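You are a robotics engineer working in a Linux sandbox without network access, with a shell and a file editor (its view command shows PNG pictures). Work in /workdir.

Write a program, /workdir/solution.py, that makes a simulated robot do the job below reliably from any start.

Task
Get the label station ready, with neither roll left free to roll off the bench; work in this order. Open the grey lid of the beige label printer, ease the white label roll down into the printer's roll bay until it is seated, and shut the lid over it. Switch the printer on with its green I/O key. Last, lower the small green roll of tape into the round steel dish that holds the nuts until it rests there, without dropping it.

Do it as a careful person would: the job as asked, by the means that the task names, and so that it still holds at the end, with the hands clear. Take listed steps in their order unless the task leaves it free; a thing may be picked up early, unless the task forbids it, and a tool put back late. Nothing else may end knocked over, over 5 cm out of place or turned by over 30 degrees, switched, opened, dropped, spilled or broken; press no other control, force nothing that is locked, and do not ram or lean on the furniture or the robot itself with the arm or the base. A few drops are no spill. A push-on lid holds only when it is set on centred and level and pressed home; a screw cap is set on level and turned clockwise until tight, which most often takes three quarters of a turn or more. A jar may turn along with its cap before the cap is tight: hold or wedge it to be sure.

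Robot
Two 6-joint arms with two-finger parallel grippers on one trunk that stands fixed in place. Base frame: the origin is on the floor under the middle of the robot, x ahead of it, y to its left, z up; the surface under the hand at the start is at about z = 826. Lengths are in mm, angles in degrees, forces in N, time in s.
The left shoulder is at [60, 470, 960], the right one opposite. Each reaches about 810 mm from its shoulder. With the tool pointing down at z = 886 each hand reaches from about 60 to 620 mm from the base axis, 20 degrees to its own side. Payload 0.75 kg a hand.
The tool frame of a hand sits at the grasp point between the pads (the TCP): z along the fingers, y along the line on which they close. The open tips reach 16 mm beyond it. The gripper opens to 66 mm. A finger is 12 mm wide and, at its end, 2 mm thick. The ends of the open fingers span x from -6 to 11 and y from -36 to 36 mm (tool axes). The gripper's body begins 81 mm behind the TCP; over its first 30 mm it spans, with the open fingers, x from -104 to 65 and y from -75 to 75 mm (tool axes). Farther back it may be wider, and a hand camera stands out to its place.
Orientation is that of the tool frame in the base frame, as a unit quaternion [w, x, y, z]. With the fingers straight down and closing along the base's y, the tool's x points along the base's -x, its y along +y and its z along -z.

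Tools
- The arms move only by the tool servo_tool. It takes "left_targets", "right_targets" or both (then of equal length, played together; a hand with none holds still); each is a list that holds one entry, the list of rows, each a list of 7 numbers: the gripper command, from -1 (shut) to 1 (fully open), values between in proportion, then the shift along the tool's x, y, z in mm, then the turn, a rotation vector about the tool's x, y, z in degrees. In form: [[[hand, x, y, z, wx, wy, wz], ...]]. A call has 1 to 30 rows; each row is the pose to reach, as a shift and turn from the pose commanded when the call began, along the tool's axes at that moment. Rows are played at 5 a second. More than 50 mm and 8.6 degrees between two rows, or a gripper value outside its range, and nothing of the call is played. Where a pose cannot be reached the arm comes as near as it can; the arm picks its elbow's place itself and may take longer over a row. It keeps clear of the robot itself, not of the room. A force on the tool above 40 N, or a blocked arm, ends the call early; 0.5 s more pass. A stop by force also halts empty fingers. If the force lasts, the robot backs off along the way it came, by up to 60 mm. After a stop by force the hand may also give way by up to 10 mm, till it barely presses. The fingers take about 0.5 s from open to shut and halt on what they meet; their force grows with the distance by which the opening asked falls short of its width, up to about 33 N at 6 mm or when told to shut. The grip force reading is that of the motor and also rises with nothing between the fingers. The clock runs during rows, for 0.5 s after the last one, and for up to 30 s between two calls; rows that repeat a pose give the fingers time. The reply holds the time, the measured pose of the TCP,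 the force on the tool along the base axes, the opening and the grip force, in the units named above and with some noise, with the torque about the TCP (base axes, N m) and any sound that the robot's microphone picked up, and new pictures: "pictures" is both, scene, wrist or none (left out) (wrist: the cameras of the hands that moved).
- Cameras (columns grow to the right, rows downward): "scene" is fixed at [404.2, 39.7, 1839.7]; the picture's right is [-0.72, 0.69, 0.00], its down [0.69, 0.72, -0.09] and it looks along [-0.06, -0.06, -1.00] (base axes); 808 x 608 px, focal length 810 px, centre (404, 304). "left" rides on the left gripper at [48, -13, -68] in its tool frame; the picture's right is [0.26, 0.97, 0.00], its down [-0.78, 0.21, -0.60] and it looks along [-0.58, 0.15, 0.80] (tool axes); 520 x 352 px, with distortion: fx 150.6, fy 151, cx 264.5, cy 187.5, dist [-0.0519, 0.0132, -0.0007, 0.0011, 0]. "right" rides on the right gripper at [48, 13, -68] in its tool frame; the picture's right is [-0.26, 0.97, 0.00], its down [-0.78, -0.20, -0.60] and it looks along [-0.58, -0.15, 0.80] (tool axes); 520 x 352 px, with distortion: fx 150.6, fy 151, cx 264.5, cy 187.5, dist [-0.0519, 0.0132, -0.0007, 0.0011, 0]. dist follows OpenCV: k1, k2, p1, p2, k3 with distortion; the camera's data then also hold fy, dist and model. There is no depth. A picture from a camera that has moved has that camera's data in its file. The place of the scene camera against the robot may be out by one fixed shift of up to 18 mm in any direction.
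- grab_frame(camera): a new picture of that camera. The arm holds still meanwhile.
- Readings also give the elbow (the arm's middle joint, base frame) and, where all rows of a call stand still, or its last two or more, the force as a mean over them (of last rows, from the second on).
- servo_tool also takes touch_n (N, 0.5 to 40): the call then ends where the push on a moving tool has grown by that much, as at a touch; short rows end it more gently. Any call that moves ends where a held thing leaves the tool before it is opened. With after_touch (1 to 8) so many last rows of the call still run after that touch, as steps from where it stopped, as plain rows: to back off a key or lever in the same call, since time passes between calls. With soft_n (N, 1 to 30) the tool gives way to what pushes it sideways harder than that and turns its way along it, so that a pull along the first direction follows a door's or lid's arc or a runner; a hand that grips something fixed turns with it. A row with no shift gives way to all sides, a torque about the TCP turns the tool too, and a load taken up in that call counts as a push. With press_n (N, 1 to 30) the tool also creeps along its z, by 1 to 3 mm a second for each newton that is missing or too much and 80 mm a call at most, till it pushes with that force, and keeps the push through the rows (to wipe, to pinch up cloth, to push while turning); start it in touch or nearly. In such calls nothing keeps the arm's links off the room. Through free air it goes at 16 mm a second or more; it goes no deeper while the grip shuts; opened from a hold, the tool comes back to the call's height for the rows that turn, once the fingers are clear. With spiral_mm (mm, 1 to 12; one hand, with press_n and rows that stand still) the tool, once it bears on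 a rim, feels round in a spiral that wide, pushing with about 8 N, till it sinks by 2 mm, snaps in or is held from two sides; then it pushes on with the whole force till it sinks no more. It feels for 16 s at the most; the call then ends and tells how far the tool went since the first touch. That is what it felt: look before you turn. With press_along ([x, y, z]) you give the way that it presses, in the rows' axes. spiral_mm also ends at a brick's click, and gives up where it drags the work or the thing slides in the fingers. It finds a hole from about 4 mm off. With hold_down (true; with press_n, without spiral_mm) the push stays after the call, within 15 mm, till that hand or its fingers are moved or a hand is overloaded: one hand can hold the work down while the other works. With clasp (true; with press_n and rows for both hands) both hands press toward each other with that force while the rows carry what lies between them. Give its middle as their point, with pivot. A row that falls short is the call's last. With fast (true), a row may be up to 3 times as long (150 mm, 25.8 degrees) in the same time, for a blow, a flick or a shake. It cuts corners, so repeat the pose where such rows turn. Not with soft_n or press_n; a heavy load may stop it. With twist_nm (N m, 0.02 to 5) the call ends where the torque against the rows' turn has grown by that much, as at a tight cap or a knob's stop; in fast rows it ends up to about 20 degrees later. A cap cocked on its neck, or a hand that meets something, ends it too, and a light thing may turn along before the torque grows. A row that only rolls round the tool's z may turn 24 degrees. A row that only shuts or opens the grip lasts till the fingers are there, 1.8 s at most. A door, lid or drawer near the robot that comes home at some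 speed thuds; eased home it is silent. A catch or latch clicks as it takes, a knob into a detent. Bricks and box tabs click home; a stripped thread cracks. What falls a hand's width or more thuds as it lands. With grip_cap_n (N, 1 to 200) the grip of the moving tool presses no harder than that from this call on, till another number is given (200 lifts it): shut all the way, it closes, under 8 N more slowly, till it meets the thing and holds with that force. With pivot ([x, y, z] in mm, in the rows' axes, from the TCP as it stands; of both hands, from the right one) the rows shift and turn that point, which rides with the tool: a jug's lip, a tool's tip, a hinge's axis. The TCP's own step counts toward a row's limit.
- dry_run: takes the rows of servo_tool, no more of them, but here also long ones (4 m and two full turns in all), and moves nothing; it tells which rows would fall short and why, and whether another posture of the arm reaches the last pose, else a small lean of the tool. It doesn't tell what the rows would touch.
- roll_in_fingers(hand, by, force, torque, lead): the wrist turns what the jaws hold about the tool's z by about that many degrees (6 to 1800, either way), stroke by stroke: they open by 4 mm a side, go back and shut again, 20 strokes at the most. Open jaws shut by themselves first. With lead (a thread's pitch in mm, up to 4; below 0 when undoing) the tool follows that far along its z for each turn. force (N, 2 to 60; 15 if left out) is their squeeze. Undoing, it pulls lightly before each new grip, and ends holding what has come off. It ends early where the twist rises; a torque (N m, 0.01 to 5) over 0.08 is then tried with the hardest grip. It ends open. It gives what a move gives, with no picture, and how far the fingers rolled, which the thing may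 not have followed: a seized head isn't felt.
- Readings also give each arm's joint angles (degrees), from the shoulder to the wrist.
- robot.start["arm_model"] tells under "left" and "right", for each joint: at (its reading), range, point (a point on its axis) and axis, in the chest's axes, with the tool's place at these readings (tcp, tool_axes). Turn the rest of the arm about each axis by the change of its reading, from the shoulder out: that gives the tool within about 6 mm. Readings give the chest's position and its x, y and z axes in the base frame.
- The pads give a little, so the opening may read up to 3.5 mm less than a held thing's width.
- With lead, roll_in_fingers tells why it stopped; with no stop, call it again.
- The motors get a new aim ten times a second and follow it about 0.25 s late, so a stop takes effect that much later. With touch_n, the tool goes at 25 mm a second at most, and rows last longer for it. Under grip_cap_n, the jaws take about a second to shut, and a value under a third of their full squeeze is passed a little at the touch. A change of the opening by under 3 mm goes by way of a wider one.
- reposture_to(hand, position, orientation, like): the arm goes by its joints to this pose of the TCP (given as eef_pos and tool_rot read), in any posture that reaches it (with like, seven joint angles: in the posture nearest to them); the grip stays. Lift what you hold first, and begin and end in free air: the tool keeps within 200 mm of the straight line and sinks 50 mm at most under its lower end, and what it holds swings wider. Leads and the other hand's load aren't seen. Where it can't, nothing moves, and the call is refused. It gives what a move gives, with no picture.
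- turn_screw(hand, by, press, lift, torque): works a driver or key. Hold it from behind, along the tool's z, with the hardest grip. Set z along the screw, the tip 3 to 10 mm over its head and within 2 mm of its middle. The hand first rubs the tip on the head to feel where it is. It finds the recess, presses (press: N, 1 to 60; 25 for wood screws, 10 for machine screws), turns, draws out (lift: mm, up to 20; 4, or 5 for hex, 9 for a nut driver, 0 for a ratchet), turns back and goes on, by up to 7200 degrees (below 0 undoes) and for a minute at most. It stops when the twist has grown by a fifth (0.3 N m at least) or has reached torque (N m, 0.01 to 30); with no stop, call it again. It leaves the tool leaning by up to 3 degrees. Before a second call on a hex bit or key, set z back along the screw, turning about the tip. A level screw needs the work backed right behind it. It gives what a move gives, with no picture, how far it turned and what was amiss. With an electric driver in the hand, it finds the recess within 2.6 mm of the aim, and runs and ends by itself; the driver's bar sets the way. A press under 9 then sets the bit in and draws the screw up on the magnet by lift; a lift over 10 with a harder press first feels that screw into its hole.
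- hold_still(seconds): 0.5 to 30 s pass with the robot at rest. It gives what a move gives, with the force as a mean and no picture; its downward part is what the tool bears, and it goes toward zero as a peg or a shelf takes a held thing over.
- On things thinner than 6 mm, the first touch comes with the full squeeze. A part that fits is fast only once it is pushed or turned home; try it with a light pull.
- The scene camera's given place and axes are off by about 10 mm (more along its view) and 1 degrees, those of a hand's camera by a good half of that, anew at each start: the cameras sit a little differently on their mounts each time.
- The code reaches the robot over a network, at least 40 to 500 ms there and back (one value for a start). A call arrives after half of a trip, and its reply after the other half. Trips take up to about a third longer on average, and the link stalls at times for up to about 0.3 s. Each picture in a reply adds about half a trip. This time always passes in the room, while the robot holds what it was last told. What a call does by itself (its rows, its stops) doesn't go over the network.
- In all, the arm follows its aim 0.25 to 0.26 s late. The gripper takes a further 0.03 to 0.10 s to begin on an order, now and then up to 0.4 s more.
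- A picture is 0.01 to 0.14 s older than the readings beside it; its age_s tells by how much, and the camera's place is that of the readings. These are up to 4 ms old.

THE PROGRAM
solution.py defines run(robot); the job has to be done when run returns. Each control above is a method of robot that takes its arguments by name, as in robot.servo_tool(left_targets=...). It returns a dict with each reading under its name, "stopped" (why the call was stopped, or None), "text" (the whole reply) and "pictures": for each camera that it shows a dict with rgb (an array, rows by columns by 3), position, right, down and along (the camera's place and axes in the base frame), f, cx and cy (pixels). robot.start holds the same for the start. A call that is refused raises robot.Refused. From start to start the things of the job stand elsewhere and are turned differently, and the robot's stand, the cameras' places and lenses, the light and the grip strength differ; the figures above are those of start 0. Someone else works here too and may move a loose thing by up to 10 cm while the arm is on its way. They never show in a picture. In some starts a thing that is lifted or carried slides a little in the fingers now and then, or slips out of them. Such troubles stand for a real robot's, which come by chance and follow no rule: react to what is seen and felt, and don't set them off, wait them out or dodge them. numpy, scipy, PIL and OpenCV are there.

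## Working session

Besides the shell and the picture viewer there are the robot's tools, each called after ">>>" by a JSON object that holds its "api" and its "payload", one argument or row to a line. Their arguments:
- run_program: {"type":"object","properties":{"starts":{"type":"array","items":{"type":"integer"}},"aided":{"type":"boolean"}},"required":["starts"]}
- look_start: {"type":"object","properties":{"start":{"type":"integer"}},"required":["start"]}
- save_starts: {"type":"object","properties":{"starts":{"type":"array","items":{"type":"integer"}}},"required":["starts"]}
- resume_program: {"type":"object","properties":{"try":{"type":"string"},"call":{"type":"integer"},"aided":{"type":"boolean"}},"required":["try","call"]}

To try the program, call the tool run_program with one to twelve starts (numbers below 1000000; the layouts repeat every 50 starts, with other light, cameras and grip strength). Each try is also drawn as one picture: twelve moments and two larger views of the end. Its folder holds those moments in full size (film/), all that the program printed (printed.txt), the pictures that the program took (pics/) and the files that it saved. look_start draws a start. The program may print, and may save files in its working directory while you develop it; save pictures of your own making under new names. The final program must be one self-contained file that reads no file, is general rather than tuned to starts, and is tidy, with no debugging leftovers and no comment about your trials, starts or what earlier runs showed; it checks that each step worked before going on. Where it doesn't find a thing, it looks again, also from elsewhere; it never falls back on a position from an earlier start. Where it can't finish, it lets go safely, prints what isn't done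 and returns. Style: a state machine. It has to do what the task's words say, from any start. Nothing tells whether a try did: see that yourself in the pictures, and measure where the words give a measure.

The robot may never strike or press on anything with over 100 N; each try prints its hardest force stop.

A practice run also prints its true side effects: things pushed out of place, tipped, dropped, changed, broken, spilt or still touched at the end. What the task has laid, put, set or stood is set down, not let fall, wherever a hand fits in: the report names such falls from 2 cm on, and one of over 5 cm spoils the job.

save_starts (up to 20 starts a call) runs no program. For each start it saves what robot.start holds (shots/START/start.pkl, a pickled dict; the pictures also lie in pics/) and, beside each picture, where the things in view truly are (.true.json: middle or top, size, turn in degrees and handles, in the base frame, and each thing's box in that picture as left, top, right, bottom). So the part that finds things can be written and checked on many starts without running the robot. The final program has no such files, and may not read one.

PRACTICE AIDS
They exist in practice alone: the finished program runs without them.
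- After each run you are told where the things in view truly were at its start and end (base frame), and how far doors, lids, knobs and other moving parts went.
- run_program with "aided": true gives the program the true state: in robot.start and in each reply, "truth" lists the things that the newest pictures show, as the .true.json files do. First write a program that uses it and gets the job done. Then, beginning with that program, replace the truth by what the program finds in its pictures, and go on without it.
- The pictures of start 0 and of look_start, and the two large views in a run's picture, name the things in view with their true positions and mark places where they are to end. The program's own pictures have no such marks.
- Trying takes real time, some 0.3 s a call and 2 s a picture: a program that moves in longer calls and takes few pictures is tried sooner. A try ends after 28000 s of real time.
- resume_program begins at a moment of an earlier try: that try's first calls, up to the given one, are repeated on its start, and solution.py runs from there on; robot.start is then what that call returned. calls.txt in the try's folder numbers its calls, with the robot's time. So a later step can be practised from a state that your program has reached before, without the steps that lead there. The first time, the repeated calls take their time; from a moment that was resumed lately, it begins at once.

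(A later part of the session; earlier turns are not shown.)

```bash
cd /workdir; cat src/00_head.py src/10_geom.py src/20_view.py
```

```text
"""Gets the label station ready: loads the label printer, switches it on, puts the tape in the dish."""

import cv2
import numpy as np
from scipy.optimize import least_squares
from scipy.spatial.transform import Rotation

# ---------------------------------------------------------------- geometry

UP = np.array([0.0, 0.0, 1.0])


def vec(*values):
    return np.array(values, float)


def unit(v):
    return v / np.maximum(np.linalg.norm(v, axis=-1, keepdims=True), 1e-9)


def turn(rotvec):
    """Rotation matrix of a rotation vector in degrees."""
    return cv2.Rodrigues(np.radians(np.asarray(rotvec, float)))[0]


def rotvec(matrix):
    return Rotation.from_matrix(matrix).as_rotvec(degrees=True)


def rot_y(angle):
    return turn([0, angle, 0])


def rot_z(angle):
    return turn([0, 0, angle])


def wrap(angle):
    return (angle + 180) % 360 - 180


def heading(v):
    return np.degrees(np.arctan2(v[1], v[0]))


def level(azimuth):
    return rot_z(azimuth)[:, 0]


class Pose:
    """A rigid frame: place p and axes R (as columns)."""

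    def __init__(self, p=(0, 0, 0), R=np.eye(3)):
        self.p, self.R = np.array(p, float), np.array(R, float)

    def __call__(self, points):
        return np.asarray(points, float) @ self.R.T + self.p

    def __matmul__(self, other):
        return Pose(self(other.p), self.R @ other.R)

    def inv(self):
        return Pose(-self.R.T @ self.p, self.R.T)

    def shifted(self, shift):
        return Pose(self.p + shift, self.R)

    def nudged(self, step):
        """Shifted by step[:3] and turned about its own origin by step[3:], both in the outer axes."""
        return Pose(self.p + step[:3], turn(step[3:]) @ self.R)

    def step_to(self, other):
        return np.r_[other.p - self.p, rotvec(other.R @ self.R.T)]


# ---------------------------------------------------------------- pictures and edge fitting

GREY = vec(1, 1, 1) / 3
ANY = vec(0, 0, 0)


class View:
    """A picture with its lens and the pose of its camera."""

    def __init__(self, picture):
        self.rgb = np.ascontiguousarray(picture["rgb"][..., :3]).astype(np.float32)
        axes = np.array([picture["right"], picture["down"], picture["along"]], float).T
        self.pose = Pose(picture["position"], Rotation.from_matrix(axes).as_matrix())
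        self.focal = vec(picture["f"], picture.get("fy", picture["f"]))
        self.centre = vec(picture["cx"], picture["cy"]) - 0.5
        self.dist = np.array(picture.get("dist", np.zeros(5)), float)
        self.hidden = np.zeros(self.rgb.shape[:2], np.uint8)

    def project(self, points):
        local = (np.asarray(points, float) - self.pose.p) @ self.pose.R
        depth = np.maximum(local[..., 2], 0.2 * np.linalg.norm(local, axis=-1) + 1e-9)
        x, y = local[..., 0] / depth, local[..., 1] / depth
        k1, k2, p1, p2, k3 = self.dist
        r = x * x + y * y
        gain = 1 + r * (k1 + r * (k2 + r * k3))
        bent = np.stack([x * gain + 2 * p1 * x * y + p2 * (r + 2 * x * x),
                         y * gain + 2 * p2 * x * y + p1 * (r + 2 * y * y)], -1)
        return bent * self.focal + self.centre

    def rays(self, pixels):
        pixels = np.asarray(pixels, float)
        flat = ((pixels - self.centre) / self.focal).reshape(-1, 1, 2)
        flat = cv2.undistortPoints(flat, np.eye(3), self.dist).reshape(pixels.shape)
        return unit(np.concatenate([flat, np.ones_like(flat[..., :1])], -1)) @ self.pose.R.T

    def on_level(self, pixels, z):
        """The points at height z that these pixels show."""
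        rays = self.rays(pixels)
        return self.pose.p + rays * ((z - self.pose.p[2]) / np.minimum(rays[..., 2:], -0.02))

    def sample(self, pixels, image=None):
        pixels = np.clip(pixels, -50, 2000).astype(np.float32)
        image = self.rgb if image is None else image
        flat = pixels.reshape(-1, 2)
        grid = np.resize(flat, (-(-len(flat) // 512), 512, 2))
        values = cv2.remap(image, grid, None, cv2.INTER_LINEAR, borderMode=cv2.BORDER_REPLICATE)
        return values.reshape(-1, *image.shape[2:])[:len(flat)].reshape(pixels.shape[:-1] + image.shape[2:])

    def shows(self, pixels, margin=3):
        rows, cols = self.hidden.shape
        inside = np.all((pixels >= margin) & (pixels <= vec(cols, rows) - 1 - margin), -1)
        return inside & (self.sample(pixels, self.hidden) == 0)

    def hide(self, corners, grow=0):
        """Marks what lies behind the convex hull of these points as not seen."""
        hull = cv2.convexHull(np.round(np.clip(self.project(corners), -3000, 3000)).astype(np.int32))
        cv2.fillConvexPoly(self.hidden, hull, 255)
        if grow:
            cv2.polylines(self.hidden, [hull], True, 255, 2 * grow)


class Edges:
    """Points on a thing's edges, each with its tangent, the way to its brighter side, and the
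    mix of colours in which that side is brighter (ANY: whatever change of colour)."""

    def __init__(self, points, tangents, bright, mix=GREY):
        self.points = np.asarray(points, float).reshape(-1, 3)
        self.tangents, self.bright, self.mix = (
            np.broadcast_to(a, self.points.shape) for a in (tangents, bright, mix))

    def _parts(self):
        return self.points, self.tangents, self.bright, self.mix

    def __len__(self):
        return len(self.points)

    def __add__(self, other):
        return Edges(*(np.vstack(pair) for pair in zip(self._parts(), other._parts())))

    def __getitem__(self, chosen):
        return Edges(*(a[chosen] for a in self._parts()))

    def placed(self, pose):
        return Edges(pose(self.points), self.tangents @ pose.R.T, self.bright @ pose.R.T, self.mix)

    def in_picture(self, view):
        """Pixels, and unit normals towards the brighter side."""
        pixels = view.project(self.points)
        along = unit(view.project(self.points + 0.2 * self.tangents) - pixels)
        normals = np.stack([-along[..., 1], along[..., 0]], -1)
        side = np.sum((view.project(self.points + 0.2 * self.bright) - pixels) * normals, -1)
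        return pixels, normals * np.where(side < 0, -1, 1)[..., None]


NO_EDGES = Edges(np.zeros((0, 3)), 0, 0)


def line(start, end, bright, count, mix=GREY):
    start, end = np.asarray(start, float), np.asarray(end, float)
    share = (np.arange(count)[:, None] + 0.5) / count
    return Edges(start + share * (end - start), unit(end - start), np.asarray(bright, float), mix)


def ring(centre, radius, outward, count, mix=GREY):
    """A circle round the z axis; outward is 1 where the outside is the brighter side, else -1."""
    angle = np.arange(count) * 2 * np.pi / count
    spokes = np.stack([np.cos(angle), np.sin(angle), 0 * angle], -1)
    return Edges(centre + radius * spokes, np.cross(UP, spokes), outward * spokes, mix)


def contrast(change, mix):
    return np.where(mix.any(-1), np.sum(change * mix, -1), np.linalg.norm(change, axis=-1) / np.sqrt(3))


def find_steps(view, pixels, normals, mix, reach):
    """Offset along each normal of the best step in brightness, and that step's height."""
    offsets = np.arange(-reach - 1.5, reach + 1.6, 0.5)
    along = np.stack([normals[:, 1], -normals[:, 0]], -1)[:, None]
    track = pixels[:, None] + offsets[:, None] * normals[:, None]
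    profile = sum(view.sample(track + side * along) for side in (-1, 0, 1)) / 3
    steps, offsets = contrast(profile[:, 4:] - profile[:, :-4], mix[:, None]), offsets[2:-2]
    peak = (steps[:, 1:-1] >= steps[:, :-2]) & (steps[:, 1:-1] >= steps[:, 2:])
    merit = peak * np.sqrt(np.maximum(steps[:, 1:-1], 0)) * np.exp(-0.5 * (offsets[1:-1] / reach) ** 2)
    best, rows = merit.argmax(1) + 1, np.arange(len(pixels))
    before, top, after = (steps[rows, best + k] for k in (-1, 0, 1))
    fine = np.clip(0.25 * (after - before) / np.maximum(2 * top - before - after, 1e-3), -0.25, 0.25)
    return offsets[best] + fine, top * (merit.max(1) > 0)


class Fit:
    """A fitted pose, the numbers of edge points that fit and that were tried, and the normal matrix
    of the pictures alone, which tells how firmly they hold each of the six ways of nudging the pose."""

    def __init__(self, pose, fitting=0, tried=0, firmness=np.zeros((6, 6))):
        self.pose, self.fitting, self.tried, self.firmness = pose, fitting, tried, firmness

    def good(self, points, share):
        return self.fitting >= max(points, share * self.tried)


def fit_edges(targets, pose, prior, reaches=(8, 5, 3, 2, 2), faint=5.0):
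    """Moves a pose until its model edges lie on the pictures' edges.

    targets holds (view, function from a pose to its visible edges in its own frame); prior gives
    weighted residuals of a pose."""
    for reach in reaches:
        matches, tried = [], 0
        for view, model in targets:
            edges = model(pose)
            if not len(edges):
                continue
            pixels, normals = edges.placed(pose).in_picture(view)
            seen = view.shows(pixels)
            if not seen.any():
                continue
            offset, height = find_steps(view, pixels[seen], normals[seen], edges.mix[seen], reach)
            found = pixels[seen] + offset[:, None] * normals[seen]
            trust = np.clip((height - faint) / (3 * faint), 0, 1) * view.shows(found)
            matches.append((view, edges.points[seen], found, normals[seen], trust))
            tried += int(seen.sum())
        if not matches:
            return Fit(pose)
        trust = np.concatenate([m[4] for m in matches])

        def misfit(trial):
            return np.concatenate([np.sum((v.project(trial(p)) - f) * n, -1) for v, p, f, n, _ in matches])

        for scale in np.geomspace(reach / 2, max(reach / 5, 0.5), 4):
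            error, held = misfit(pose), prior(pose)
            weight = np.sqrt(trust) / (1 + (error / scale) ** 2) / max(scale, 0.8)
            trials = [pose.nudged(0.01 * axis) for axis in np.eye(6)]
            slope = np.array([np.r_[(misfit(t) - error) * weight, prior(t) - held] for t in trials]).T / 0.01
            step = np.linalg.solve(slope.T @ slope + 1e-4 * np.eye(6), -slope.T @ np.r_[error * weight, held])
            pose = pose.nudged(step)
    slope = slope[:len(trust)]
    return Fit(pose, int(np.sum((np.abs(misfit(pose)) < 1.0) & (trust > 0.1))), tried, slope.T @ slope)


def near(pose, mm, degrees):
    """A prior that holds a pose near this one."""
    spread = np.r_[np.ones(3) * mm, np.ones(3) * degrees]
    return lambda trial: pose.step_to(trial) / spread


def best_shifts(targets, pose, shifts, blur, count=1):
    """The pose shifted so that its edges meet the most steps in the pictures, best first."""
    score = np.zeros(len(shifts))
    for view, model in targets:
        edges = model(pose).placed(pose)
        _, normals = edges.in_picture(view)
        smooth = cv2.GaussianBlur(view.rgb, (0, 0), blur / 2)
        for first in range(0, len(shifts), 500):
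            pixels = view.project(edges.points + shifts[first:first + 500, None])
            step = view.sample(pixels + blur * normals, smooth) - view.sample(pixels - blur * normals, smooth)
            step = np.maximum(contrast(step, edges.mix), 0)
            score[first:first + 500] += np.sum(step / (step + 15) * view.shows(pixels), 1)
    chosen = []
    for _ in range(count):
        chosen.append(shifts[score.argmax()])
        score[np.linalg.norm(shifts - chosen[-1], axis=1) < 6] = -1
    return [pose.shifted(shift) for shift in chosen]


def lattice(spans, pitch):
    axes = [np.arange(-(span // pitch), span // pitch + 1) * pitch for span in spans]
    return np.stack(np.meshgrid(*axes), -1).reshape(-1, 3).astype(float)



def search_fit(targets, guess, spans, prior, pitch=3, tries=5):
    """Searches round a guess, and fits from the likeliest places."""
    starts = best_shifts(targets, guess, lattice(spans, pitch), 2.5, tries)
    return max((fit_edges(targets, pose, prior, (6, 4, 3, 2, 2)) for pose in starts), key=lambda fit: fit.fitting)
```

```bash
cd /workdir; cat src/30_models.py
```

```text
# ---------------------------------------------------------------- shapes of the hand and the things (mm)

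BENCH_Z = 826.0
LIGHT, DARK = 1.0, 0.0

TIP_X, TIP_Z, TOE_IN = 3.0, 15.5, 0.096
FINGER_FACE_LINES = [((-1.5, 15.5), (-24.2, -48.7), 24), ((-0.5, 15.5), (7.3, 15.5), 4),
                     ((10.8, 1.3), (19.0, -37.7), 8), ((0.5, -7.0), (-16.8, -56.2), 8),
                     ((3.2, -7.0), (11.0, -43.7), 8), ((11.0, -43.7), (19.8, -53.2), 4),
                     ((-16.0, -56.5), (18.0, -56.5), 8)]


def finger_edges(gap):
    edges = NO_EDGES
    for side in (-1, 1):
        for start, end, count in FINGER_FACE_LINES:
            ends = [(x, side * (gap / 2 + TOE_IN * (TIP_Z - z)), z) for x, z in (start, end)]
            edges += line(*ends, UP, count, ANY)
        edges += line((7.8, side * (gap / 2 + 3.2), TIP_Z), (14.9, side * (gap / 2 + 15.1), -15.7), UP, 18, ANY)
    return edges


def finger_hulls(gap):
    """Corner points of convex pieces that together cover the fingers, in the tool frame."""
    sections = [(TIP_Z, -1.5, 8.0, 3.2), (-16, -12.7, 15.5, 16), (-39, -21, 21, 24), (-46, -23.5, 27.5, 26),
                (-53, -25.5, 29.5, 27), (-66, -24, 27, 28)]
    rings = [[[(x, side * (gap / 2 + y), z) for x in (far, near_x) for y in (TOE_IN * (TIP_Z - z), back)]
              for z, far, near_x, back in sections] for side in (-1, 1)]
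    return [np.array(a + b) for finger in rings for a, b in zip(finger, finger[1:])]


def hand_spheres(side, gap):
    """Spheres (x, y, z, radius) that cover a hand, in its tool frame."""
    fingers = [(x, way * (gap / 2 + y), z, radius) for way in (-1, 1)
               for x, y, z, radius in ((3, 2, 11, 5), (2, 7, -5, 11), (1, 13, -28, 20), (2, 16, -55, 27))]
    rail = [(0, y, -92, 22) for y in (-57, -28, 0, 28, 57)]
    bracket = [(x, 0, -110, 30) for x in (-40, -68, -97)]
    motor = [(0, 0, z, 42) for z in (-130, -165, -200)]
    return np.array(fingers + rail + bracket + motor + [(48, 13 * side, -82, 30)], float)


class Block:
    """A box with rounded edges, LIGHT or DARK; a shade of None marks one that only hides things."""

    def __init__(self, x, y, z, shade=None, rounding=0.0, pose=Pose()):
        self.low, self.high = np.array([x, y, z], float).T
        self.shade, self.rounding, self.pose = shade, rounding, pose

    def hits(self, eye, rays):
        """How far along each ray the box begins; infinite for a miss."""
        origin, rays = self.pose.inv()(eye), rays @ self.pose.R + 1e-9
        ends = np.array([(self.low - origin) / rays, (self.high - origin) / rays])
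        enter, leave = ends.min(0).max(1), ends.max(0).min(1)
        return np.where((enter < leave) & (enter > 0), enter, np.inf)

    def distance(self, points):
        local = self.pose.inv()(points)
        return np.linalg.norm(np.maximum(np.maximum(self.low - local, local - self.high), 0), axis=-1)

    def outline(self, eye, pitch):
        """Its silhouette from this eye, with the outward side as the bright one; also the points
        of the unrounded box that belong to it."""
        eye, edges, sharp = self.pose.inv()(eye), NO_EDGES, [np.zeros((0, 3))]
        bounds, axes = np.array([self.low, self.high]), np.eye(3)
        facing = np.array([eye < self.low, eye > self.high])
        for along, (a, b) in enumerate(((1, 2), (0, 2), (0, 1))):
            count = int((self.high - self.low)[along] // pitch)
            for i, j in ((0, 0), (0, 1), (1, 0), (1, 1)):
                if count == 0 or facing[i, a] == facing[j, b]:
                    continue
                ends = np.array([self.low + self.rounding, self.high - self.rounding])
                ends[:, a], ends[:, b] = bounds[i, a], bounds[j, b]
                corner = (2 * i - 1) * axes[a] + (2 * j - 1) * axes[b]
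                out = unit(np.cross(axes[along], ends[0] - eye))
                out *= np.sign(out @ corner)
                sharp.append(line(*ends, out, count).points)
                edges += line(*(ends + self.rounding * (out - corner)), out, count)
        return edges.placed(self.pose), self.pose(np.vstack(sharp))


class Drum:
    """A cylinder round the z axis of a pose."""

    def __init__(self, pose, radius, half):
        self.pose, self.radius, self.half = pose, radius, half

    def distance(self, points):
        local = self.pose.inv()(points)
        return np.hypot(np.maximum(np.hypot(local[..., 0], local[..., 1]) - self.radius, 0),
                        np.maximum(np.abs(local[..., 2]) - self.half, 0))

    def corners(self):
        return self.pose(np.vstack([ring(end * self.half * UP, self.radius, 1, 24).points for end in (-1, 1)]))


def unblocked(edges, eye, blocks):
    if not len(edges) or not blocks:
        return edges
    reach = np.linalg.norm(edges.points - eye, axis=1)
    return edges[np.min([b.hits(eye, unit(edges.points - eye)) for b in blocks], 0) > reach - 3]


def block_edges(blocks, eye, pitch):
    """The visible silhouette edges of a group of blocks that part two different shades."""
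    edges = NO_EDGES
    shades = np.array([np.nan if b.shade is None else b.shade for b in blocks] + [DARK])
    for block in blocks:
        if block.shade is None:
            continue
        outline, sharp = block.outline(eye, pitch)
        rays = unit(sharp + 0.3 * outline.bright - eye)
        depths = np.array([b.hits(eye, rays) for b in blocks] + [np.full(len(rays), 1e9)])
        beyond = shades[depths.argmin(0)] - block.shade
        keep = (depths.min(0) > np.linalg.norm(sharp - eye, axis=1) - 3) & (np.abs(beyond) == 1)
        edges += Edges(outline.points, outline.tangents, outline.bright * beyond[:, None])[keep]
    return edges


# The printer's frame lies midway between its two keys, level with their tops: x back, y left, z up.
PANEL_Z = 903.0
POWER_KEY, PRINT_KEY = vec(0, 40, 0), vec(0, -40, 0)
HINGE = vec(180, 0, 0)
BAY_X, BAY_HALF_WIDTH, BAY_FLOOR = 103.0, 47.0, -65.0
BODY_BLOCKS = [Block((-20, 51), (-65, 65), (-69, -1), LIGHT, 6), Block((157, 180), (-65, 65), (-69, -1), LIGHT, 6),
               Block((51, 157), (47, 65), (-69, -1), LIGHT, 6), Block((51, 157), (-65, -47), (-69, -1), LIGHT, 6),
               Block((51, 157), (-47, 47), (-69, BAY_FLOOR), DARK),            # floor of the bay
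               Block((-10, 6.8), (-25, 25), (-2, -0.7), DARK),                 # display
               Block((40, 49.7), (-43.7, 43.7), (-10, 0), DARK, 4.9),          # platen
               Block((-21, -19), (-45.5, 45.5), (-21.8, -16.4), DARK),         # label slot
               Block((-56, -20), (-45, 45), (-30, -23), None)]                 # tray


def lid_pose(angle):
    """Carries points of the shut lid to where they are at this opening."""
    return Pose(HINGE, rot_y(angle)) @ Pose(-HINGE)


def lid_blocks(angle):
    return [Block((32.5, 180), (-64, 64), (0.4, 41), DARK, 1, lid_pose(angle)),
            Block((16, 32.5), (-30, 30), (29, 35), DARK, 2, lid_pose(angle))]  # tab


def lid_outline(eye, angle):
    """The outline of the lid and its tab, against whatever lies behind them."""
    blocks = lid_blocks(angle)
    edges = blocks[0].outline(eye, 5.0)[0] + blocks[1].outline(eye, 3.0)[0]
    return unblocked(Edges(edges.points, edges.tangents, edges.bright, ANY), eye, blocks + BODY_BLOCKS)


def printer_edges(eye, lid_angle):
    blocks = BODY_BLOCKS + lid_blocks(lid_angle)
    keys = ring(POWER_KEY, 9.1, 1, 16, vec(0.7, 0, 0.3)) + ring(PRINT_KEY, 11, 1, 16, vec(0.7, 0.3, 0))
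    return block_edges(blocks, eye, 5.0) + (unblocked(keys, eye, blocks) if eye[2] > 5 else NO_EDGES)


# The label roll's frame lies in its middle, with x along its axis.
ROLL_RADIUS, ROLL_HALF, CORE_RING = 38.0, 40.0, 14.8
LYING, END_FOR_END = Pose(R=rot_y(90)), Pose(R=rot_z(180))


def cylinder_edges(eye, radius, half, count, mix=GREY):
    """The silhouette of a cylinder round z that is brighter than what is round it."""
    edges = NO_EDGES
    for end in (-1, 1):
        rim = ring(vec(0, 0, end * half), radius, 1, count)
        side_seen = np.sum((eye - rim.points) * rim.bright, 1) > 0
        inward = -rim.bright if end * eye[2] > half else -end * UP
        edges += Edges(rim.points, rim.tangents, inward, mix)[side_seen != (end * eye[2] > half)]
    off_axis = np.hypot(eye[0], eye[1])
    if off_axis > radius + 1:
        for side in (-1, 1):
            spoke = level(heading(eye) + side * np.degrees(np.arccos(radius / off_axis)))
            steps = max(int(count * half / (np.pi * radius)), 1)
            edges += line(radius * spoke - half * UP, radius * spoke + half * UP, -spoke, steps, mix)
    return edges


def roll_edges(eye, mix=GREY):
    eye = LYING.inv()(eye)
    edges = cylinder_edges(eye, ROLL_RADIUS, ROLL_HALF, 48, mix)
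    if abs(eye[2]) - ROLL_HALF > 0.15 * np.linalg.norm(eye):
        edges += ring(vec(0, 0, np.sign(eye[2]) * ROLL_HALF), CORE_RING, 1, 20, vec(0, 0.3, 0.7))
    return edges.placed(LYING)


# The tape's frame lies in its middle, the dish's in the middle of its rim; both have z up.
TAPE_RADIUS, TAPE_CORE, TAPE_HALF = 31.0, 19.0, 9.5
DISH_RADIUS, DISH_HEIGHT, NUT_TOPS = 75.0, 42.0, -20.0
GREEN = vec(-0.5, 1, -0.5)


def tape_edges(eye):
    return cylinder_edges(eye, TAPE_RADIUS, TAPE_HALF, 48, GREEN) + ring(TAPE_HALF * UP, TAPE_CORE, 1, 24, GREEN)


def dish_edges(eye):
    return ring(vec(0, 0, 0), DISH_RADIUS, -1, 72)


def seen_from(view, model, *args):
    """A target for fit_edges, from a model that takes the eye's place in the thing's frame."""
    return view, lambda pose: model(pose.inv()(view.pose.p), *args)


def calibrate_mount(view, gap):
    """The correction to a hand camera's pose in the tool frame, and the share of the fingers' edges that fit."""
    edges = finger_edges(gap)
    targets = [(view, lambda pose: edges)]
    starts = best_shifts(targets, Pose(), lattice((16, 16, 22), 2), 2.5, 4)
    fits = [fit_edges(targets, pose, near(Pose(), 6, 0.5), (6, 4, 3, 2, 2), 3) for pose in starts]
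    fit = max(fits, key=lambda fit: fit.fitting)
    return fit.pose.inv(), fit.fitting / max(fit.tried, 1)
```

```bash
cd /workdir; cat src/40_arm.py
```

```text
# ---------------------------------------------------------------- the arms

SHOULDER = vec(60, 470, 960)
UPPER_ARM, FOREARM, WRIST_TO_TCP, ELBOW_OFFSET = 305.9, 300.0, 199.7, 11.3
JOINT_LOW, JOINT_HIGH = vec(-175, -104, 2, -175, -105, -175), vec(175, 70, 178, 175, 126, 175)
OFFSET_SPREAD = vec(0.7, 0.4, 0.4, 2.5, 2.5, 2.5)
# Friction leaves a joint this far from its command, by the way that it last turned.
# The shoulder's friction grows as it leans out.
PLAY_RISING, PLAY_FALLING = vec(-0.14, 0.2, -0.02, -0.25, -0.27, -0.2), vec(0.18, 2.1, 0.9, 0.16, 0.24, 0.23)
PLAY_LIMIT = vec(0.15, 0.8, 0.4)
WIDE, SHUT = 66.0, 0.0
HOME = vec(250, 520, 1150)
NO_LOAD = np.zeros((0, 4))


class Trouble(Exception):
    """A step did not go as planned."""


def pointing(azimuth, dip, roll=0.0):
    """Axes of a tool that points this way, dipped below the level; at roll 0 its camera is underneath."""
    return rot_z(azimuth) @ rot_y(dip - 90) @ np.diag([-1.0, 1.0, -1.0]) @ rot_z(roll)


def tool_at(point, axes, spot=vec(TIP_X, 0, TIP_Z)):
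    """The tool pose that brings a spot of the tool (the finger tips, unless told) to this point."""
    return Pose(point - axes @ spot, axes)


def between(start, end, mm, degrees):
    """Evenly spaced poses after start, up to end."""
    step = start.step_to(end)
    count = int(np.ceil(max(np.linalg.norm(step[:3]) / mm, np.linalg.norm(step[3:]) / degrees, 1e-3)))
    return [start.nudged(step * (k + 1) / count) for k in range(count)]


class Arm:
    """One arm: its kinematics, its moves, and its camera. pose and joints are the true ones, that is
    the readings with the joints' zero offsets added; command is in the terms of the readings."""

    def __init__(self, robot, name):
        self.robot, self.name = robot, name
        self.side = 1 if name == "right" else -1
        self.shoulder = SHOULDER * vec(1, -self.side, 1)
        self.offsets, self.rising, self.extra_play = np.zeros(6), np.ones(6, bool), np.zeros((2, 6))
        self.read(robot.start)
        self.command, self.opening, self.load = self.read_pose, WIDE, NO_LOAD
        self.home = self.postures(Pose(HOME * vec(1, -self.side, 1), pointing(0, 90)))[0]
        self.camera = self.given_camera = self.read_pose.inv() @ View(robot.start["pictures"][name]).pose

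    def read(self, reply):
        self.reply = reply
        w, x, y, z = reply[self.name + "_tool_rot"]
        self.read_pose = Pose(reply[self.name + "_eef_pos"], Rotation.from_quat([x, y, z, w]).as_matrix())
        self.gap = reply[self.name + "_finger_gap"]
        angles = np.delete(reply[self.name + "_joint angles"], 2)
        self.readings = self.solve(self.read_pose, angles) if abs(angles[4]) > 10 else angles

    @property
    def joints(self):
        return self.readings + self.offsets

    @property
    def pose(self):
        return self.links(self.joints)[2]

    def links(self, joints):
        """The elbow, the wrist and the tool pose at these joint angles."""
        q = joints * vec(self.side, 1, 1, self.side, 1, self.side)
        forearm = rot_z(q[0]) @ rot_y(q[1] + q[2])
        elbow = self.shoulder + rot_z(q[0]) @ rot_y(q[1] + ELBOW_OFFSET) @ UP * UPPER_ARM
        wrist = elbow + FOREARM * forearm[:, 2]
        axes = forearm @ rot_z(q[3]) @ rot_y(q[4]) @ rot_z(q[5])
        return elbow, wrist, Pose(wrist + WRIST_TO_TCP * axes[:, 2], axes)

    def postures(self, pose):
        """The two sets of joint angles for a pose, one for each way that the wrist can bend."""
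        wrist = pose.p - WRIST_TO_TCP * pose.R[:, 2] - self.shoulder
        bend = np.arccos(np.clip((wrist @ wrist - UPPER_ARM ** 2 - FOREARM ** 2) / (2 * UPPER_ARM * FOREARM), -1, 1))
        lean = np.degrees(np.arctan2(np.hypot(*wrist[:2]), wrist[2])
                          - np.arctan2(FOREARM * np.sin(bend), UPPER_ARM + FOREARM * np.cos(bend)))
        bend = np.degrees(bend)
        hand = (rot_z(heading(wrist)) @ rot_y(lean + bend)).T @ pose.R
        q = vec(heading(wrist), lean - ELBOW_OFFSET, bend + ELBOW_OFFSET, heading(hand[:, 2]),
                np.degrees(np.arccos(np.clip(hand[2, 2], -1, 1))), 0)
        q[5] = heading((rot_z(q[3]) @ rot_y(q[4])).T @ hand[:, 0])
        q *= vec(self.side, 1, 1, self.side, 1, self.side)
        return q, wrap(q * vec(1, 1, 1, 1, -1, 1) + vec(0, 0, 0, 180, 0, 180))

    def solve(self, pose, like):
        """The joint angles for a pose that lie nearest to these."""
        return like + min((wrap(q - like) for q in self.postures(pose)), key=lambda step: np.abs(step).sum())

    @staticmethod
    def leeway(joints):
        """Degrees to the nearest joint limit, or to a stretched elbow."""
        return min(np.min(joints - JOINT_LOW), np.min(JOINT_HIGH - joints), joints[2] - ELBOW_OFFSET - 15)

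    def clearance(self, joints, gap, shapes, load=NO_LOAD):
        """The least distance from the forearm, the hand and the spheres of a load to these shapes."""
        elbow, wrist, pose = self.links(joints)
        spheres = np.vstack([hand_spheres(self.side, gap), load])
        centres = np.vstack([pose(spheres[:, :3]), np.linspace(wrist, elbow, 6)])
        radii = np.r_[spheres[:, 3], np.full(6, 48)]
        return min(np.min(shape.distance(centres) - radii) for shape in shapes)

    def margin(self, path, joints, shapes):
        """How far a path of (pose, gap), begun at these joints, stays from the joints' limits, from a
        straight wrist (both in degrees) and from the shapes (mm), whichever is least."""
        least = np.inf
        for pose, gap in path:
            joints = self.solve(pose, joints)
            least = min(least, 2 * self.leeway(joints), abs(joints[4]) - 8)
            if least < 0:
                break
            least = min(least, self.clearance(joints, gap, shapes))
        return least

    def rate(self, path, shapes):
        """The wider margin of the two ways to begin a path, and the joints for that beginning."""
        rated = [(self.margin(path, joints, shapes), joints) for joints in self.postures(path[0][0])]
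        return max(rated, key=lambda r: min(r[0], 15) - 0.01 * np.abs(r[1] - self.joints).sum())

    def moved_to(self, joints, point):
        """These joint angles with the wrist's kept and the others changed so that the TCP is at this point."""
        joints = joints.copy()
        for _ in range(12):
            joints[:3] += 0.7 * (self.postures(Pose(point, self.links(joints)[2].R))[0] - joints)[:3]
        return joints

    def route(self, goal, shapes):
        """Joint angles to pass through on a clear way to the goal. A load is carried straight and low."""
        ends = [self.joints, goal]
        room = [self.clearance(q, self.gap, shapes, self.load) for q in ends]

        def clear(a, b):
            for q in np.linspace(a, b, int(np.abs(b - a).max() / 3) + 2):
                needed = min([22] + [r - 4 + np.abs(q - end).max() / 2 for r, end in zip(room, ends)])
                if self.leeway(q) < 0 or self.clearance(q, self.gap, shapes, self.load) < needed:
                    return False
            return True

        places = np.array([self.links(q)[2].p for q in ends])
        count = int(np.abs(goal - self.joints).max() / 55) + 2
        level_routes = [[self.moved_to(q, vec(x, y, places[:, 2].max() + rise))
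                         for q, (x, y, _) in zip(np.linspace(*ends, count), np.linspace(*places, count))]
                        for rise in (0, 25, 55, 100, 160)]
        routes = level_routes + [[]] if len(self.load) else [[]] + level_routes
        detours = np.random.default_rng(0).normal(size=(400, 2, 6)) * np.linspace(5, 30, 400)[:, None, None]
        routes += [list(ends + detour) for detour in detours]
        for route in routes:
            if all(clear(a, b) for a, b in zip([self.joints] + route, route + [goal])):
                return [q for q in route if min(np.abs(q - end).max() for end in ends) > 1] + [goal]
        raise Trouble(f"the {self.name} arm has no clear way")

    def play(self, joints):
        """How far each joint will rest from its command."""
        falling = PLAY_FALLING * vec(1, 1 + (joints[1] - 10) / 100, 1, 1, 1, 1)
        return np.where(self.rising, PLAY_RISING + self.extra_play[1], falling + self.extra_play[0])

    def aim(self, joints):
        """The joint angles to command so that the arm truly gets to these."""
        return joints - self.offsets - self.play(joints)

    def follow(self, *targets, pace=25.0, free=True, **options):
        """Moves straight through the targets: poses, or pairs of a pose and an opening of the fingers.

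        pace is the length of a row. free says that nothing touches the hand, so that the joints' play
        can be learnt from where it ends. Returns why it stopped early, or None."""
        last, joints, turning_point, rows = self.pose, self.joints, self.joints, []
        for target in targets:
            goal, opening = target if isinstance(target, tuple) else (target, self.opening)
            poses = between(last, goal, pace, min(pace / 2, 6))
            for pose, gap in zip(poses, np.linspace(self.opening, opening, len(poses) + 1)[1:]):
                before, joints = joints, self.solve(pose, joints)
                if self.leeway(joints) < 0:
                    raise Trouble(f"the {self.name} arm cannot reach there")
                back = np.where(self.rising, turning_point - joints, joints - turning_point)
                self.rising = self.rising ^ (back > 0.08)
                turning_point = np.where((back > 0.08) | (back < 0), joints, turning_point)
                if not rows and pace < 10:
                    rows.append((self.links(self.aim(before))[2], self.opening))
                rows.append((self.links(self.aim(joints))[2], gap))
            last, self.opening = goal, opening
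        started = self.joints
        stopped = self.play_rows(rows, options)
        if free and not stopped:
            self.learn_play(started)
        return stopped

    def play_rows(self, rows, options):
        steps = []
        for pose, gap in rows:
            steps += [(p, gap) for p in between(steps[-1][0] if steps else self.command, pose, 48, 8.3)]
        for first in range(0, len(steps), 30):
            chunk, origin = steps[first:first + 30], self.command.inv()
            table = [[gap / WIDE * 2 - 1, *origin(pose.p), *rotvec(origin.R @ pose.R)] for pose, gap in chunk]
            targets = {self.name + "_targets": [np.round(table, 4).tolist()]}
            self.read(self.robot.servo_tool(**targets, **options))
            if self.reply["stopped"]:
                self.command = self.read_pose
                return self.reply["stopped"]
            self.command = chunk[-1][0]
        return None

    def learn_play(self, started):
        surprise = self.readings - self.solve(self.command, self.readings) - self.play(self.joints)
        for joint in np.flatnonzero(np.abs(self.joints - started)[:3] > 0.15):
            extra = self.extra_play[int(self.rising[joint])]
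            extra[joint] = np.clip(extra[joint] + 0.5 * surprise[joint], -PLAY_LIMIT[joint], PLAY_LIMIT[joint])

    def go(self, *targets, **options):
        """As follow, where an early stop is a trouble."""
        stopped = self.follow(*targets, **options)
        if stopped:
            raise Trouble(f"the {self.name} arm stopped: {stopped}")

    def settle(self, pose, within=1.5):
        """Goes to a pose and corrects until it is there."""
        for _ in range(3):
            miss = self.pose.step_to(pose)
            if np.linalg.norm(miss[:3]) < within and np.linalg.norm(miss[3:]) < 1:
                return
            self.go(pose, pace=np.clip(np.linalg.norm(miss[:3]) / 2, 6, 20))

    def grip(self, opening, wait=2, **options):
        """Moves the fingers alone."""
        self.opening = opening
        return self.play_rows([(self.command, opening)] * wait, options)

    def swing(self, joints):
        """Goes to these joint angles by turning the joints."""
        self.rising = joints > self.joints
        aim = self.aim(joints)
        pose = self.links(aim)[2]
        x, y, z, w = Rotation.from_matrix(pose.R).as_quat().tolist()
        try:
            self.read(self.robot.reposture_to(hand=self.name, position=pose.p.tolist(), orientation=[w, x, y, z],
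                                              like=np.insert(aim, 2, 0).tolist()))
        except self.robot.Refused as refusal:
            if np.abs(joints - self.joints).max() < 30:
                raise Trouble(f"the {self.name} arm refused: {refusal}") from refusal
            self.swing((self.joints + joints) / 2)
            return self.swing(joints)
        self.command = self.read_pose if self.reply["stopped"] else pose
        if self.reply["stopped"]:
            raise Trouble(f"the {self.name} arm stopped: {self.reply['stopped']}")

    def travel(self, goal, shapes):
        for joints in self.route(goal, shapes):
            self.swing(joints)

    def calibrate(self, picture):
        """Finds from the fingers in a picture where the hand's camera truly sits."""
        view = View(picture)
        view.pose = self.given_camera
        mount, share = calibrate_mount(view, self.gap)
        if share > 0.5:
            self.camera = mount @ self.given_camera
        return share > 0.5

    def look(self):
        """A new picture of the hand's camera, placed by the arm's readings, the fingers masked."""
        view = View(self.robot.grab_frame(camera=self.name)["pictures"][self.name])
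        view.pose = self.pose @ self.camera
        for hull in finger_hulls(self.gap):
            view.hide(self.pose(hull), 3)
        return view


def calibrate_arms(arms, sightings, printer):
    """Finds the joints' zero offsets from sightings of the printer in different postures.

    A sighting holds the arm, its readings, the printer's pose in the tool frame, and the fit's firmness.
    Returns the printer's pose and each sighting's misfit in mm."""
    spread = np.r_[np.tile(OFFSET_SPREAD, len(arms)), 100, 100, 1, 30]
    noise = np.diag([1, 1, 1, 0.1, 0.1, 0.1])
    weights = [np.linalg.cholesky(np.linalg.inv(np.linalg.inv(s[3] + 1e-3 * np.eye(6)) + noise)).T for s in sightings]

    def placed(x):
        return printer.nudged(np.r_[x[-4:-1], 0, 0, x[-1]])

    def misfits(x):
        offsets = dict(zip(arms, x[:-4].reshape(-1, 6)))
        return [placed(x).step_to(arm.links(readings + offsets[arm])[2] @ seen) for arm, readings, seen, _ in sightings]

    solution = least_squares(lambda x: np.concatenate([w @ m for w, m in zip(weights, misfits(x))] + [x / spread]),
                             np.zeros(len(spread)), loss="soft_l1", f_scale=2).x
    for arm, offsets in zip(arms, solution[:-4].reshape(-1, 6)):
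        arm.offsets = offsets
    return placed(solution), np.linalg.norm(np.array(misfits(solution))[:, :3], axis=1)
```

```bash
cd /workdir; cat src/45_find.py src/50_world.py src/60_paths.py
```

```text
# ---------------------------------------------------------------- finding the things in a picture

MAP_PITCH = 2.0
MAP = np.stack(np.meshgrid(np.arange(100, 760, MAP_PITCH), np.arange(-600, 450, MAP_PITCH), [0]), -1)[:, :, 0]


def top_view(view, z):
    """The picture redrawn as a map of the level z; black where it shows nothing."""
    pixels = view.project(MAP + z * UP)
    return view.sample(pixels) * view.shows(pixels)[..., None]


def blurred(image, mm):
    return cv2.GaussianBlur(image.astype(np.float32), (0, 0), mm / MAP_PITCH)


def peaks(score, z, count, apart):
    """The points of a map with the highest scores."""
    score, points = score.copy(), []
    for _ in range(count):
        points.append(MAP[np.unravel_index(score.argmax(), score.shape)] + z * UP)
        score[np.linalg.norm(MAP - points[-1] + z * UP, axis=-1) < apart] = -np.inf
    return points


def greenness(rgb):
    return rgb[..., 1] - np.maximum(rgb[..., 0], rgb[..., 2])


def best_of(fits, points, share):
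    """The pose of the best fit, if that is good."""
    fit = max(fits, key=lambda fit: fit.fitting / max(fit.tried, points))
    return fit.pose if fit.good(points, share) else None


def fit_standing(view, guess, span, model, *args, rise=3, swivel=5):
    """Fits a thing that stands level, within span of a guess and about at its height."""
    prior = near(guess, vec(span, span, rise), vec(0.4, 0.4, swivel))
    return search_fit([seen_from(view, model, *args)], guess, (span, span, rise), prior, tries=2)


def find_printer(view, lid_angle):
    """Tries each blue spot as the print key, with the greenest spot at the right distance as the power key."""
    colours = top_view(view, PANEL_Z)
    blue, green = (blurred(tint, 5) - blurred(tint, 14) for tint in (colours[..., 2] - colours[..., 0], greenness(colours)))
    fits = []
    for key in peaks(blue, PANEL_Z, 8, 20):
        apart = np.linalg.norm(MAP[..., :2] - key[:2], axis=-1) - np.linalg.norm(POWER_KEY - PRINT_KEY)
        other = peaks(np.where(np.abs(apart) < 7, green, -np.inf), PANEL_Z, 1, 0)[0]
        guess = Pose((key + other) / 2, rot_z(heading(other - key) - 90))
        fits.append(fit_standing(view, guess, 6, printer_edges, lid_angle, rise=12))
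    return best_of(fits, 40, 0.55)


def fit_roll(view, point, yaws, span):
    """Fits of the label roll near a point on the bench: lying at each of these yaws, and standing on end."""
    lying = [Pose(vec(*point[:2], BENCH_Z + ROLL_RADIUS), rot_z(yaw)) for yaw in yaws]
    standing = Pose(vec(*point[:2], BENCH_Z + ROLL_HALF), rot_y(90))
    return [fit_standing(view, guess, span, roll_edges, swivel=12) for guess in lying + [standing]]


def find_roll(view):
    z = BENCH_Z + 1.4 * ROLL_RADIUS
    disc = cv2.getStructuringElement(cv2.MORPH_ELLIPSE, (25, 25))
    white = blurred(cv2.erode(top_view(view, z).min(-1), disc), 6)
    return best_of([fit for point in peaks(white, z, 5, 70) for fit in fit_roll(view, point, range(0, 180, 20), 18)], 35, 0.6)


def find_tape(view, z=BENCH_Z + TAPE_HALF):
    green = greenness(top_view(view, z + TAPE_HALF)).clip(0, 40)
    guesses = peaks(blurred(green, 18), z, 3, 50)
    return best_of([fit_standing(view, Pose(point), 15, tape_edges) for point in guesses], 30, 0.6)


def find_dish(view):
    z = BENCH_Z + DISH_HEIGHT
    grey = np.log(top_view(view, z).mean(-1) + 20)
    radius = np.linalg.norm(lattice((84, 84, 0), MAP_PITCH), axis=1).reshape(85, 85) - DISH_RADIUS
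    inside, outside = (radius > -6) & (radius < 0), (radius > 2) & (radius < 8)
    rim = cv2.filter2D(grey, -1, inside / inside.sum() - outside / outside.sum())
    return best_of([fit_standing(view, Pose(point), 9, dish_edges) for point in peaks(rim, z, 5, 30)], 40, 0.6)


def find_lid_angle(view, printer, angles):
    """The angle at which the lid's edges best meet those in the picture, and how well (0 to 1)."""
    eye, scores = printer.inv()(view.pose.p), []
    for angle in angles:
        edges = lid_outline(eye, angle) + printer_edges(eye, angle)
        pixels, normals = edges.placed(printer).in_picture(view)
        seen = view.shows(pixels)
        offset, height = find_steps(view, pixels, normals, edges.mix, 2)
        scores.append(np.sum(seen * np.exp(-offset ** 2 / 2) * height / (height + 8)) / max(seen.sum(), 30))
    return angles[np.argmax(scores)], max(scores)

# ---------------------------------------------------------------- what stands on the bench

BENCH_EDGE = -115.0
BENCH = Block((-3000, 3000), (-3000, 3000), (0, BENCH_Z))


class World:
    """The things as last seen; None for one that has not been found or does not lie on the bench."""

    def __init__(self):
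        self.printer = self.roll = self.tape = self.dish = None
        self.lid_angle = 0.0

    def shapes(self, *without):
        """What the arms have to keep clear of."""
        if self.printer is None:
            return [Block((-3000, 3000), (-3000, 3000), (0, BENCH_Z + 200))]
        at = self.printer
        groups = {
            "bench": [BENCH],
            "printer": [Block((-20, 180), (-65, 65), (-77, 0), pose=at), Block((-56, 0), (-45, 45), (-77, -23), pose=at)],
            "lid": [Block(*zip(b.low, b.high), pose=at @ b.pose) for b in lid_blocks(self.lid_angle)],
            "behind": [Block((222, 900), (-900, 900), (-77, 110), pose=at)],
            "left corner": [Block((205, 900), (165, 900), (-77, 700), pose=at)],
            "right end": [Block((-130, 900), (-900, -428), (-77, 0), pose=at)],
            "dish": [Drum(self.dish.shifted(-UP * DISH_HEIGHT), DISH_RADIUS, DISH_HEIGHT)] if self.dish else [],
            "roll": [Drum(self.roll @ LYING, ROLL_RADIUS, ROLL_HALF)] if self.roll else [],
            "tape": [Drum(self.tape, TAPE_RADIUS, TAPE_HALF)] if self.tape else []}
        return [shape for name, group in groups.items() if name not in without for shape in group]

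# ---------------------------------------------------------------- paths of the hands


def camera_on(arm, target, axes, distance):
    """The tool pose with these axes whose camera has a target at this distance, just over the fingers."""
    return tool_at(target - distance * axes @ unit(vec(-0.15, 0, 1)), axes, arm.camera.p)


def vantage_points(arm, target, shapes):
    """Joint angles from which the hand's camera sees a target, each as unlike the ones before as can be."""
    poses = [camera_on(arm, target, pointing(arm.side * azimuth, dip, roll), distance)
             for azimuth in (10, 45, 80) for dip in (35, 55, 75) for roll in (-90, -30, 30, 90) for distance in (170, 210)]
    choice = [q for pose in poses for q in arm.postures(pose)
              if arm.margin([(pose, WIDE)], q, [BENCH]) > 12 and arm.clearance(q, WIDE, shapes) > 45]
    taken = []
    while choice:
        unlike = [min(np.abs(q - other).clip(0, 100).sum() for other in taken) if taken else -np.abs(q - arm.joints).sum()
                  for q in choice]
        taken.append(choice.pop(int(np.argmax(unlike))))
        yield taken[-1]


TAB_POINTS = vec(24, 0, 32) + lattice((8, 30, 3), 1)
TAB_SLACK = 11.0


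def round_tab(printer, angle, bulge, off=0.0):
    """The left hand with a finger loosely on either side of the lid's tab, and its opening. The hand
    swings out by bulge in the middle of the arc; off (0 to 1 and more) draws it away from the tab."""
    lid = printer @ lid_pose(angle)
    z = printer.R @ pointing(-50 - bulge * np.sin(np.pi * max(angle, 0) / 105), 18 + 0.1 * angle)[:, 2]
    y = unit(np.cross(z, lid.R[:, 0]))
    pose = tool_at(lid([24, 6, 32]), np.column_stack([np.cross(y, z), y, z]))
    x, across, depth = (pose.inv()(lid(TAB_POINTS)) - vec(TIP_X, 0, TIP_Z)).T * vec(1, 1, -1)[:, None]
    across = across[(depth > 0) & (x < 7 + 0.21 * depth)]
    shift = y * (across.min() + across.max()) / 2 - 25 * off * (z + lid.R[:, 0])
    return pose.shifted(shift), np.ptp(across) + TAB_SLACK + 0.2 * angle * min(off, 1)


def lid_arc(printer, start, end, bulge, pitch=3):
    return [round_tab(printer, angle, bulge) for angle in np.linspace(start, end, int(abs(end - start) / pitch) + 2)]


CORE_DEPTH, PAD_HEIGHT = 18.0, 7.2


def lower_tip_at(arm, point, axes, gap):
    return tool_at(point, axes, vec(TIP_X - 1, arm.side * gap / 2, TIP_Z)), gap


def into_core(arm, roll, dip):
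    """From a stand-off to where the lower finger is in a lying roll's core and the upper one over it."""
    axes = roll.R @ pointing(0, dip, -90 * arm.side)
    slope = np.radians(dip) - TOE_IN
    stops = [(-45, 48), (-20, 4), (0, 0), (CORE_DEPTH * np.cos(slope), -0.5 - CORE_DEPTH * np.sin(slope))]
    return [lower_tip_at(arm, roll([along - ROLL_HALF, 0, up]), axes, WIDE) for along, up in stops]


def closing_on_wall(arm, roll, dip):
    """The fingers close on the roll's wall, and follow it as it tilts over its far edge into line with them."""
    axes = roll.R @ pointing(0, dip, -90 * arm.side)
    edge, path = vec(ROLL_HALF, 0, -ROLL_RADIUS), []
    for tilt in np.linspace(0, dip, 5):
        slope = np.radians(dip - tilt) - TOE_IN
        tip = vec(CORE_DEPTH * np.cos(slope) - ROLL_HALF, 0, min(PAD_HEIGHT - CORE_DEPTH * np.sin(slope), 10))
        gap = (ROLL_RADIUS - tip[2]) / np.cos(np.radians(dip - tilt))
        path.append(lower_tip_at(arm, roll(edge + rot_y(tilt) @ (tip - edge)), axes, gap - (1 if tilt else -2)))
    return path


PINCH_GAP = 29.0
BAY_TILT, RIM_ROOM = 13.0, 1.0


def pinched_roll(arm):
    """Where a pinched roll should be in the tool frame: x along its axis, z towards the fingers."""
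    tip = vec(TIP_X - 1, arm.side * PINCH_GAP / 2, TIP_Z)
    axes = pointing(0, 0, -90 * arm.side).T
    return Pose(tip + axes @ vec(ROLL_HALF - CORE_DEPTH, 0, -8.7), axes)


def laying_down(arm, held, roll, dip):
    """The way to lay a held roll in this pose, to let go of it and to draw back."""
    closing = closing_on_wall(arm, roll.shifted(-UP), dip)
    path = [(closing[-1][0].shifted(30 * UP), PINCH_GAP)] + closing[::-1] + into_core(arm, roll, dip)[::-1]
    return [(pose @ pinched_roll(arm) @ held.inv(), gap) for pose, gap in path]


def on_rim(arm, pose, gap):
    """A pose in the printer's frame, moved up or down till its lower finger is just over the bay's side wall."""
    depth = np.arange(0, 70, 0.5)
    back = pose(np.vstack([np.column_stack([x, arm.side * (gap / 2 + 3.2 + 0.38 * depth), TIP_Z - depth])
                           for x in (7.8 + 0.23 * depth, -1.5 - 0.35 * depth)]))
    return pose.shifted(UP * (RIM_ROOM - back[np.abs(back[:, 1] + 56 * arm.side) < 9, 2].min()))


def into_bay(arm, held, lean):
    """In the printer's frame, the hand that holds the roll as deep in the bay as it can: crosswise, its far
    end tilted down, leaning round its axis."""
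    axes = rot_z(90 * arm.side) @ rot_y(BAY_TILT) @ turn([lean * arm.side, 0, 0])
    return on_rim(arm, Pose([BAY_X - 7, 3 * arm.side, 0], axes) @ held.inv(), PINCH_GAP)


def letting_down(arm, start):
    """In the printer's frame: the fingers open, and the lower one dips over the wall and draws out of the
    core, so that the roll slides down it."""
    tip = start(vec(TIP_X - 1, arm.side * PINCH_GAP / 2, TIP_Z))
    upright = pointing(90 * arm.side, 30, -90 * arm.side)
    stages = [(start.R, 0, PINCH_GAP), (start.R, 0, PINCH_GAP + 5)]
    stages += [(turn(share * rotvec(upright @ start.R.T)) @ start.R, 3 * share, PINCH_GAP + 5 + 22 * share)
               for share in (0.25, 0.5, 0.75, 1)]
    stages += [(pointing(90 * arm.side, dip, -90 * arm.side), drawn, WIDE)
               for dip, drawn in ((38, 5), (46, 8), (54, 12), (60, 16), (60, 20), (58, 27))]
    poses = [lower_tip_at(arm, vec(tip[0], tip[1] - drawn * arm.side, 0), axes, gap) for axes, drawn, gap in stages]
    return [(on_rim(arm, pose, gap), gap) for pose, gap in poses]


def onto_key(printer, axes):
    """Shut fingers over the power key, and on it with their lowest corner in its middle."""
    corner = vec(TIP_X, 0, TIP_Z) - 3 * np.r_[unit(axes[2, :2]), 0]
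    return [(tool_at(printer(POWER_KEY + height * UP), axes, corner), SHUT) for height in (40, 8, 0)]


TAPE_GAP = 16.5


def onto_tape(tape, axes, hand):
    """From a stand-off, one finger goes into the tape's hole and one beside it, and they close on its wall.
    hand is 1 where the tape's middle is to lie towards the tool's +y, else -1."""
    outward, ahead = -hand * axes[:, 1], axes[:, 2] * vec(1, 1, 0)
    stops = [(21, 75, 34), (21, TAPE_HALF + 10, 34), (21, -3, 34), (22.3, -3, TAPE_GAP + 3)]
    return [(tool_at(tape.p + radius * outward + height * UP + 6 * ahead, axes), gap) for radius, height, gap in stops]
```

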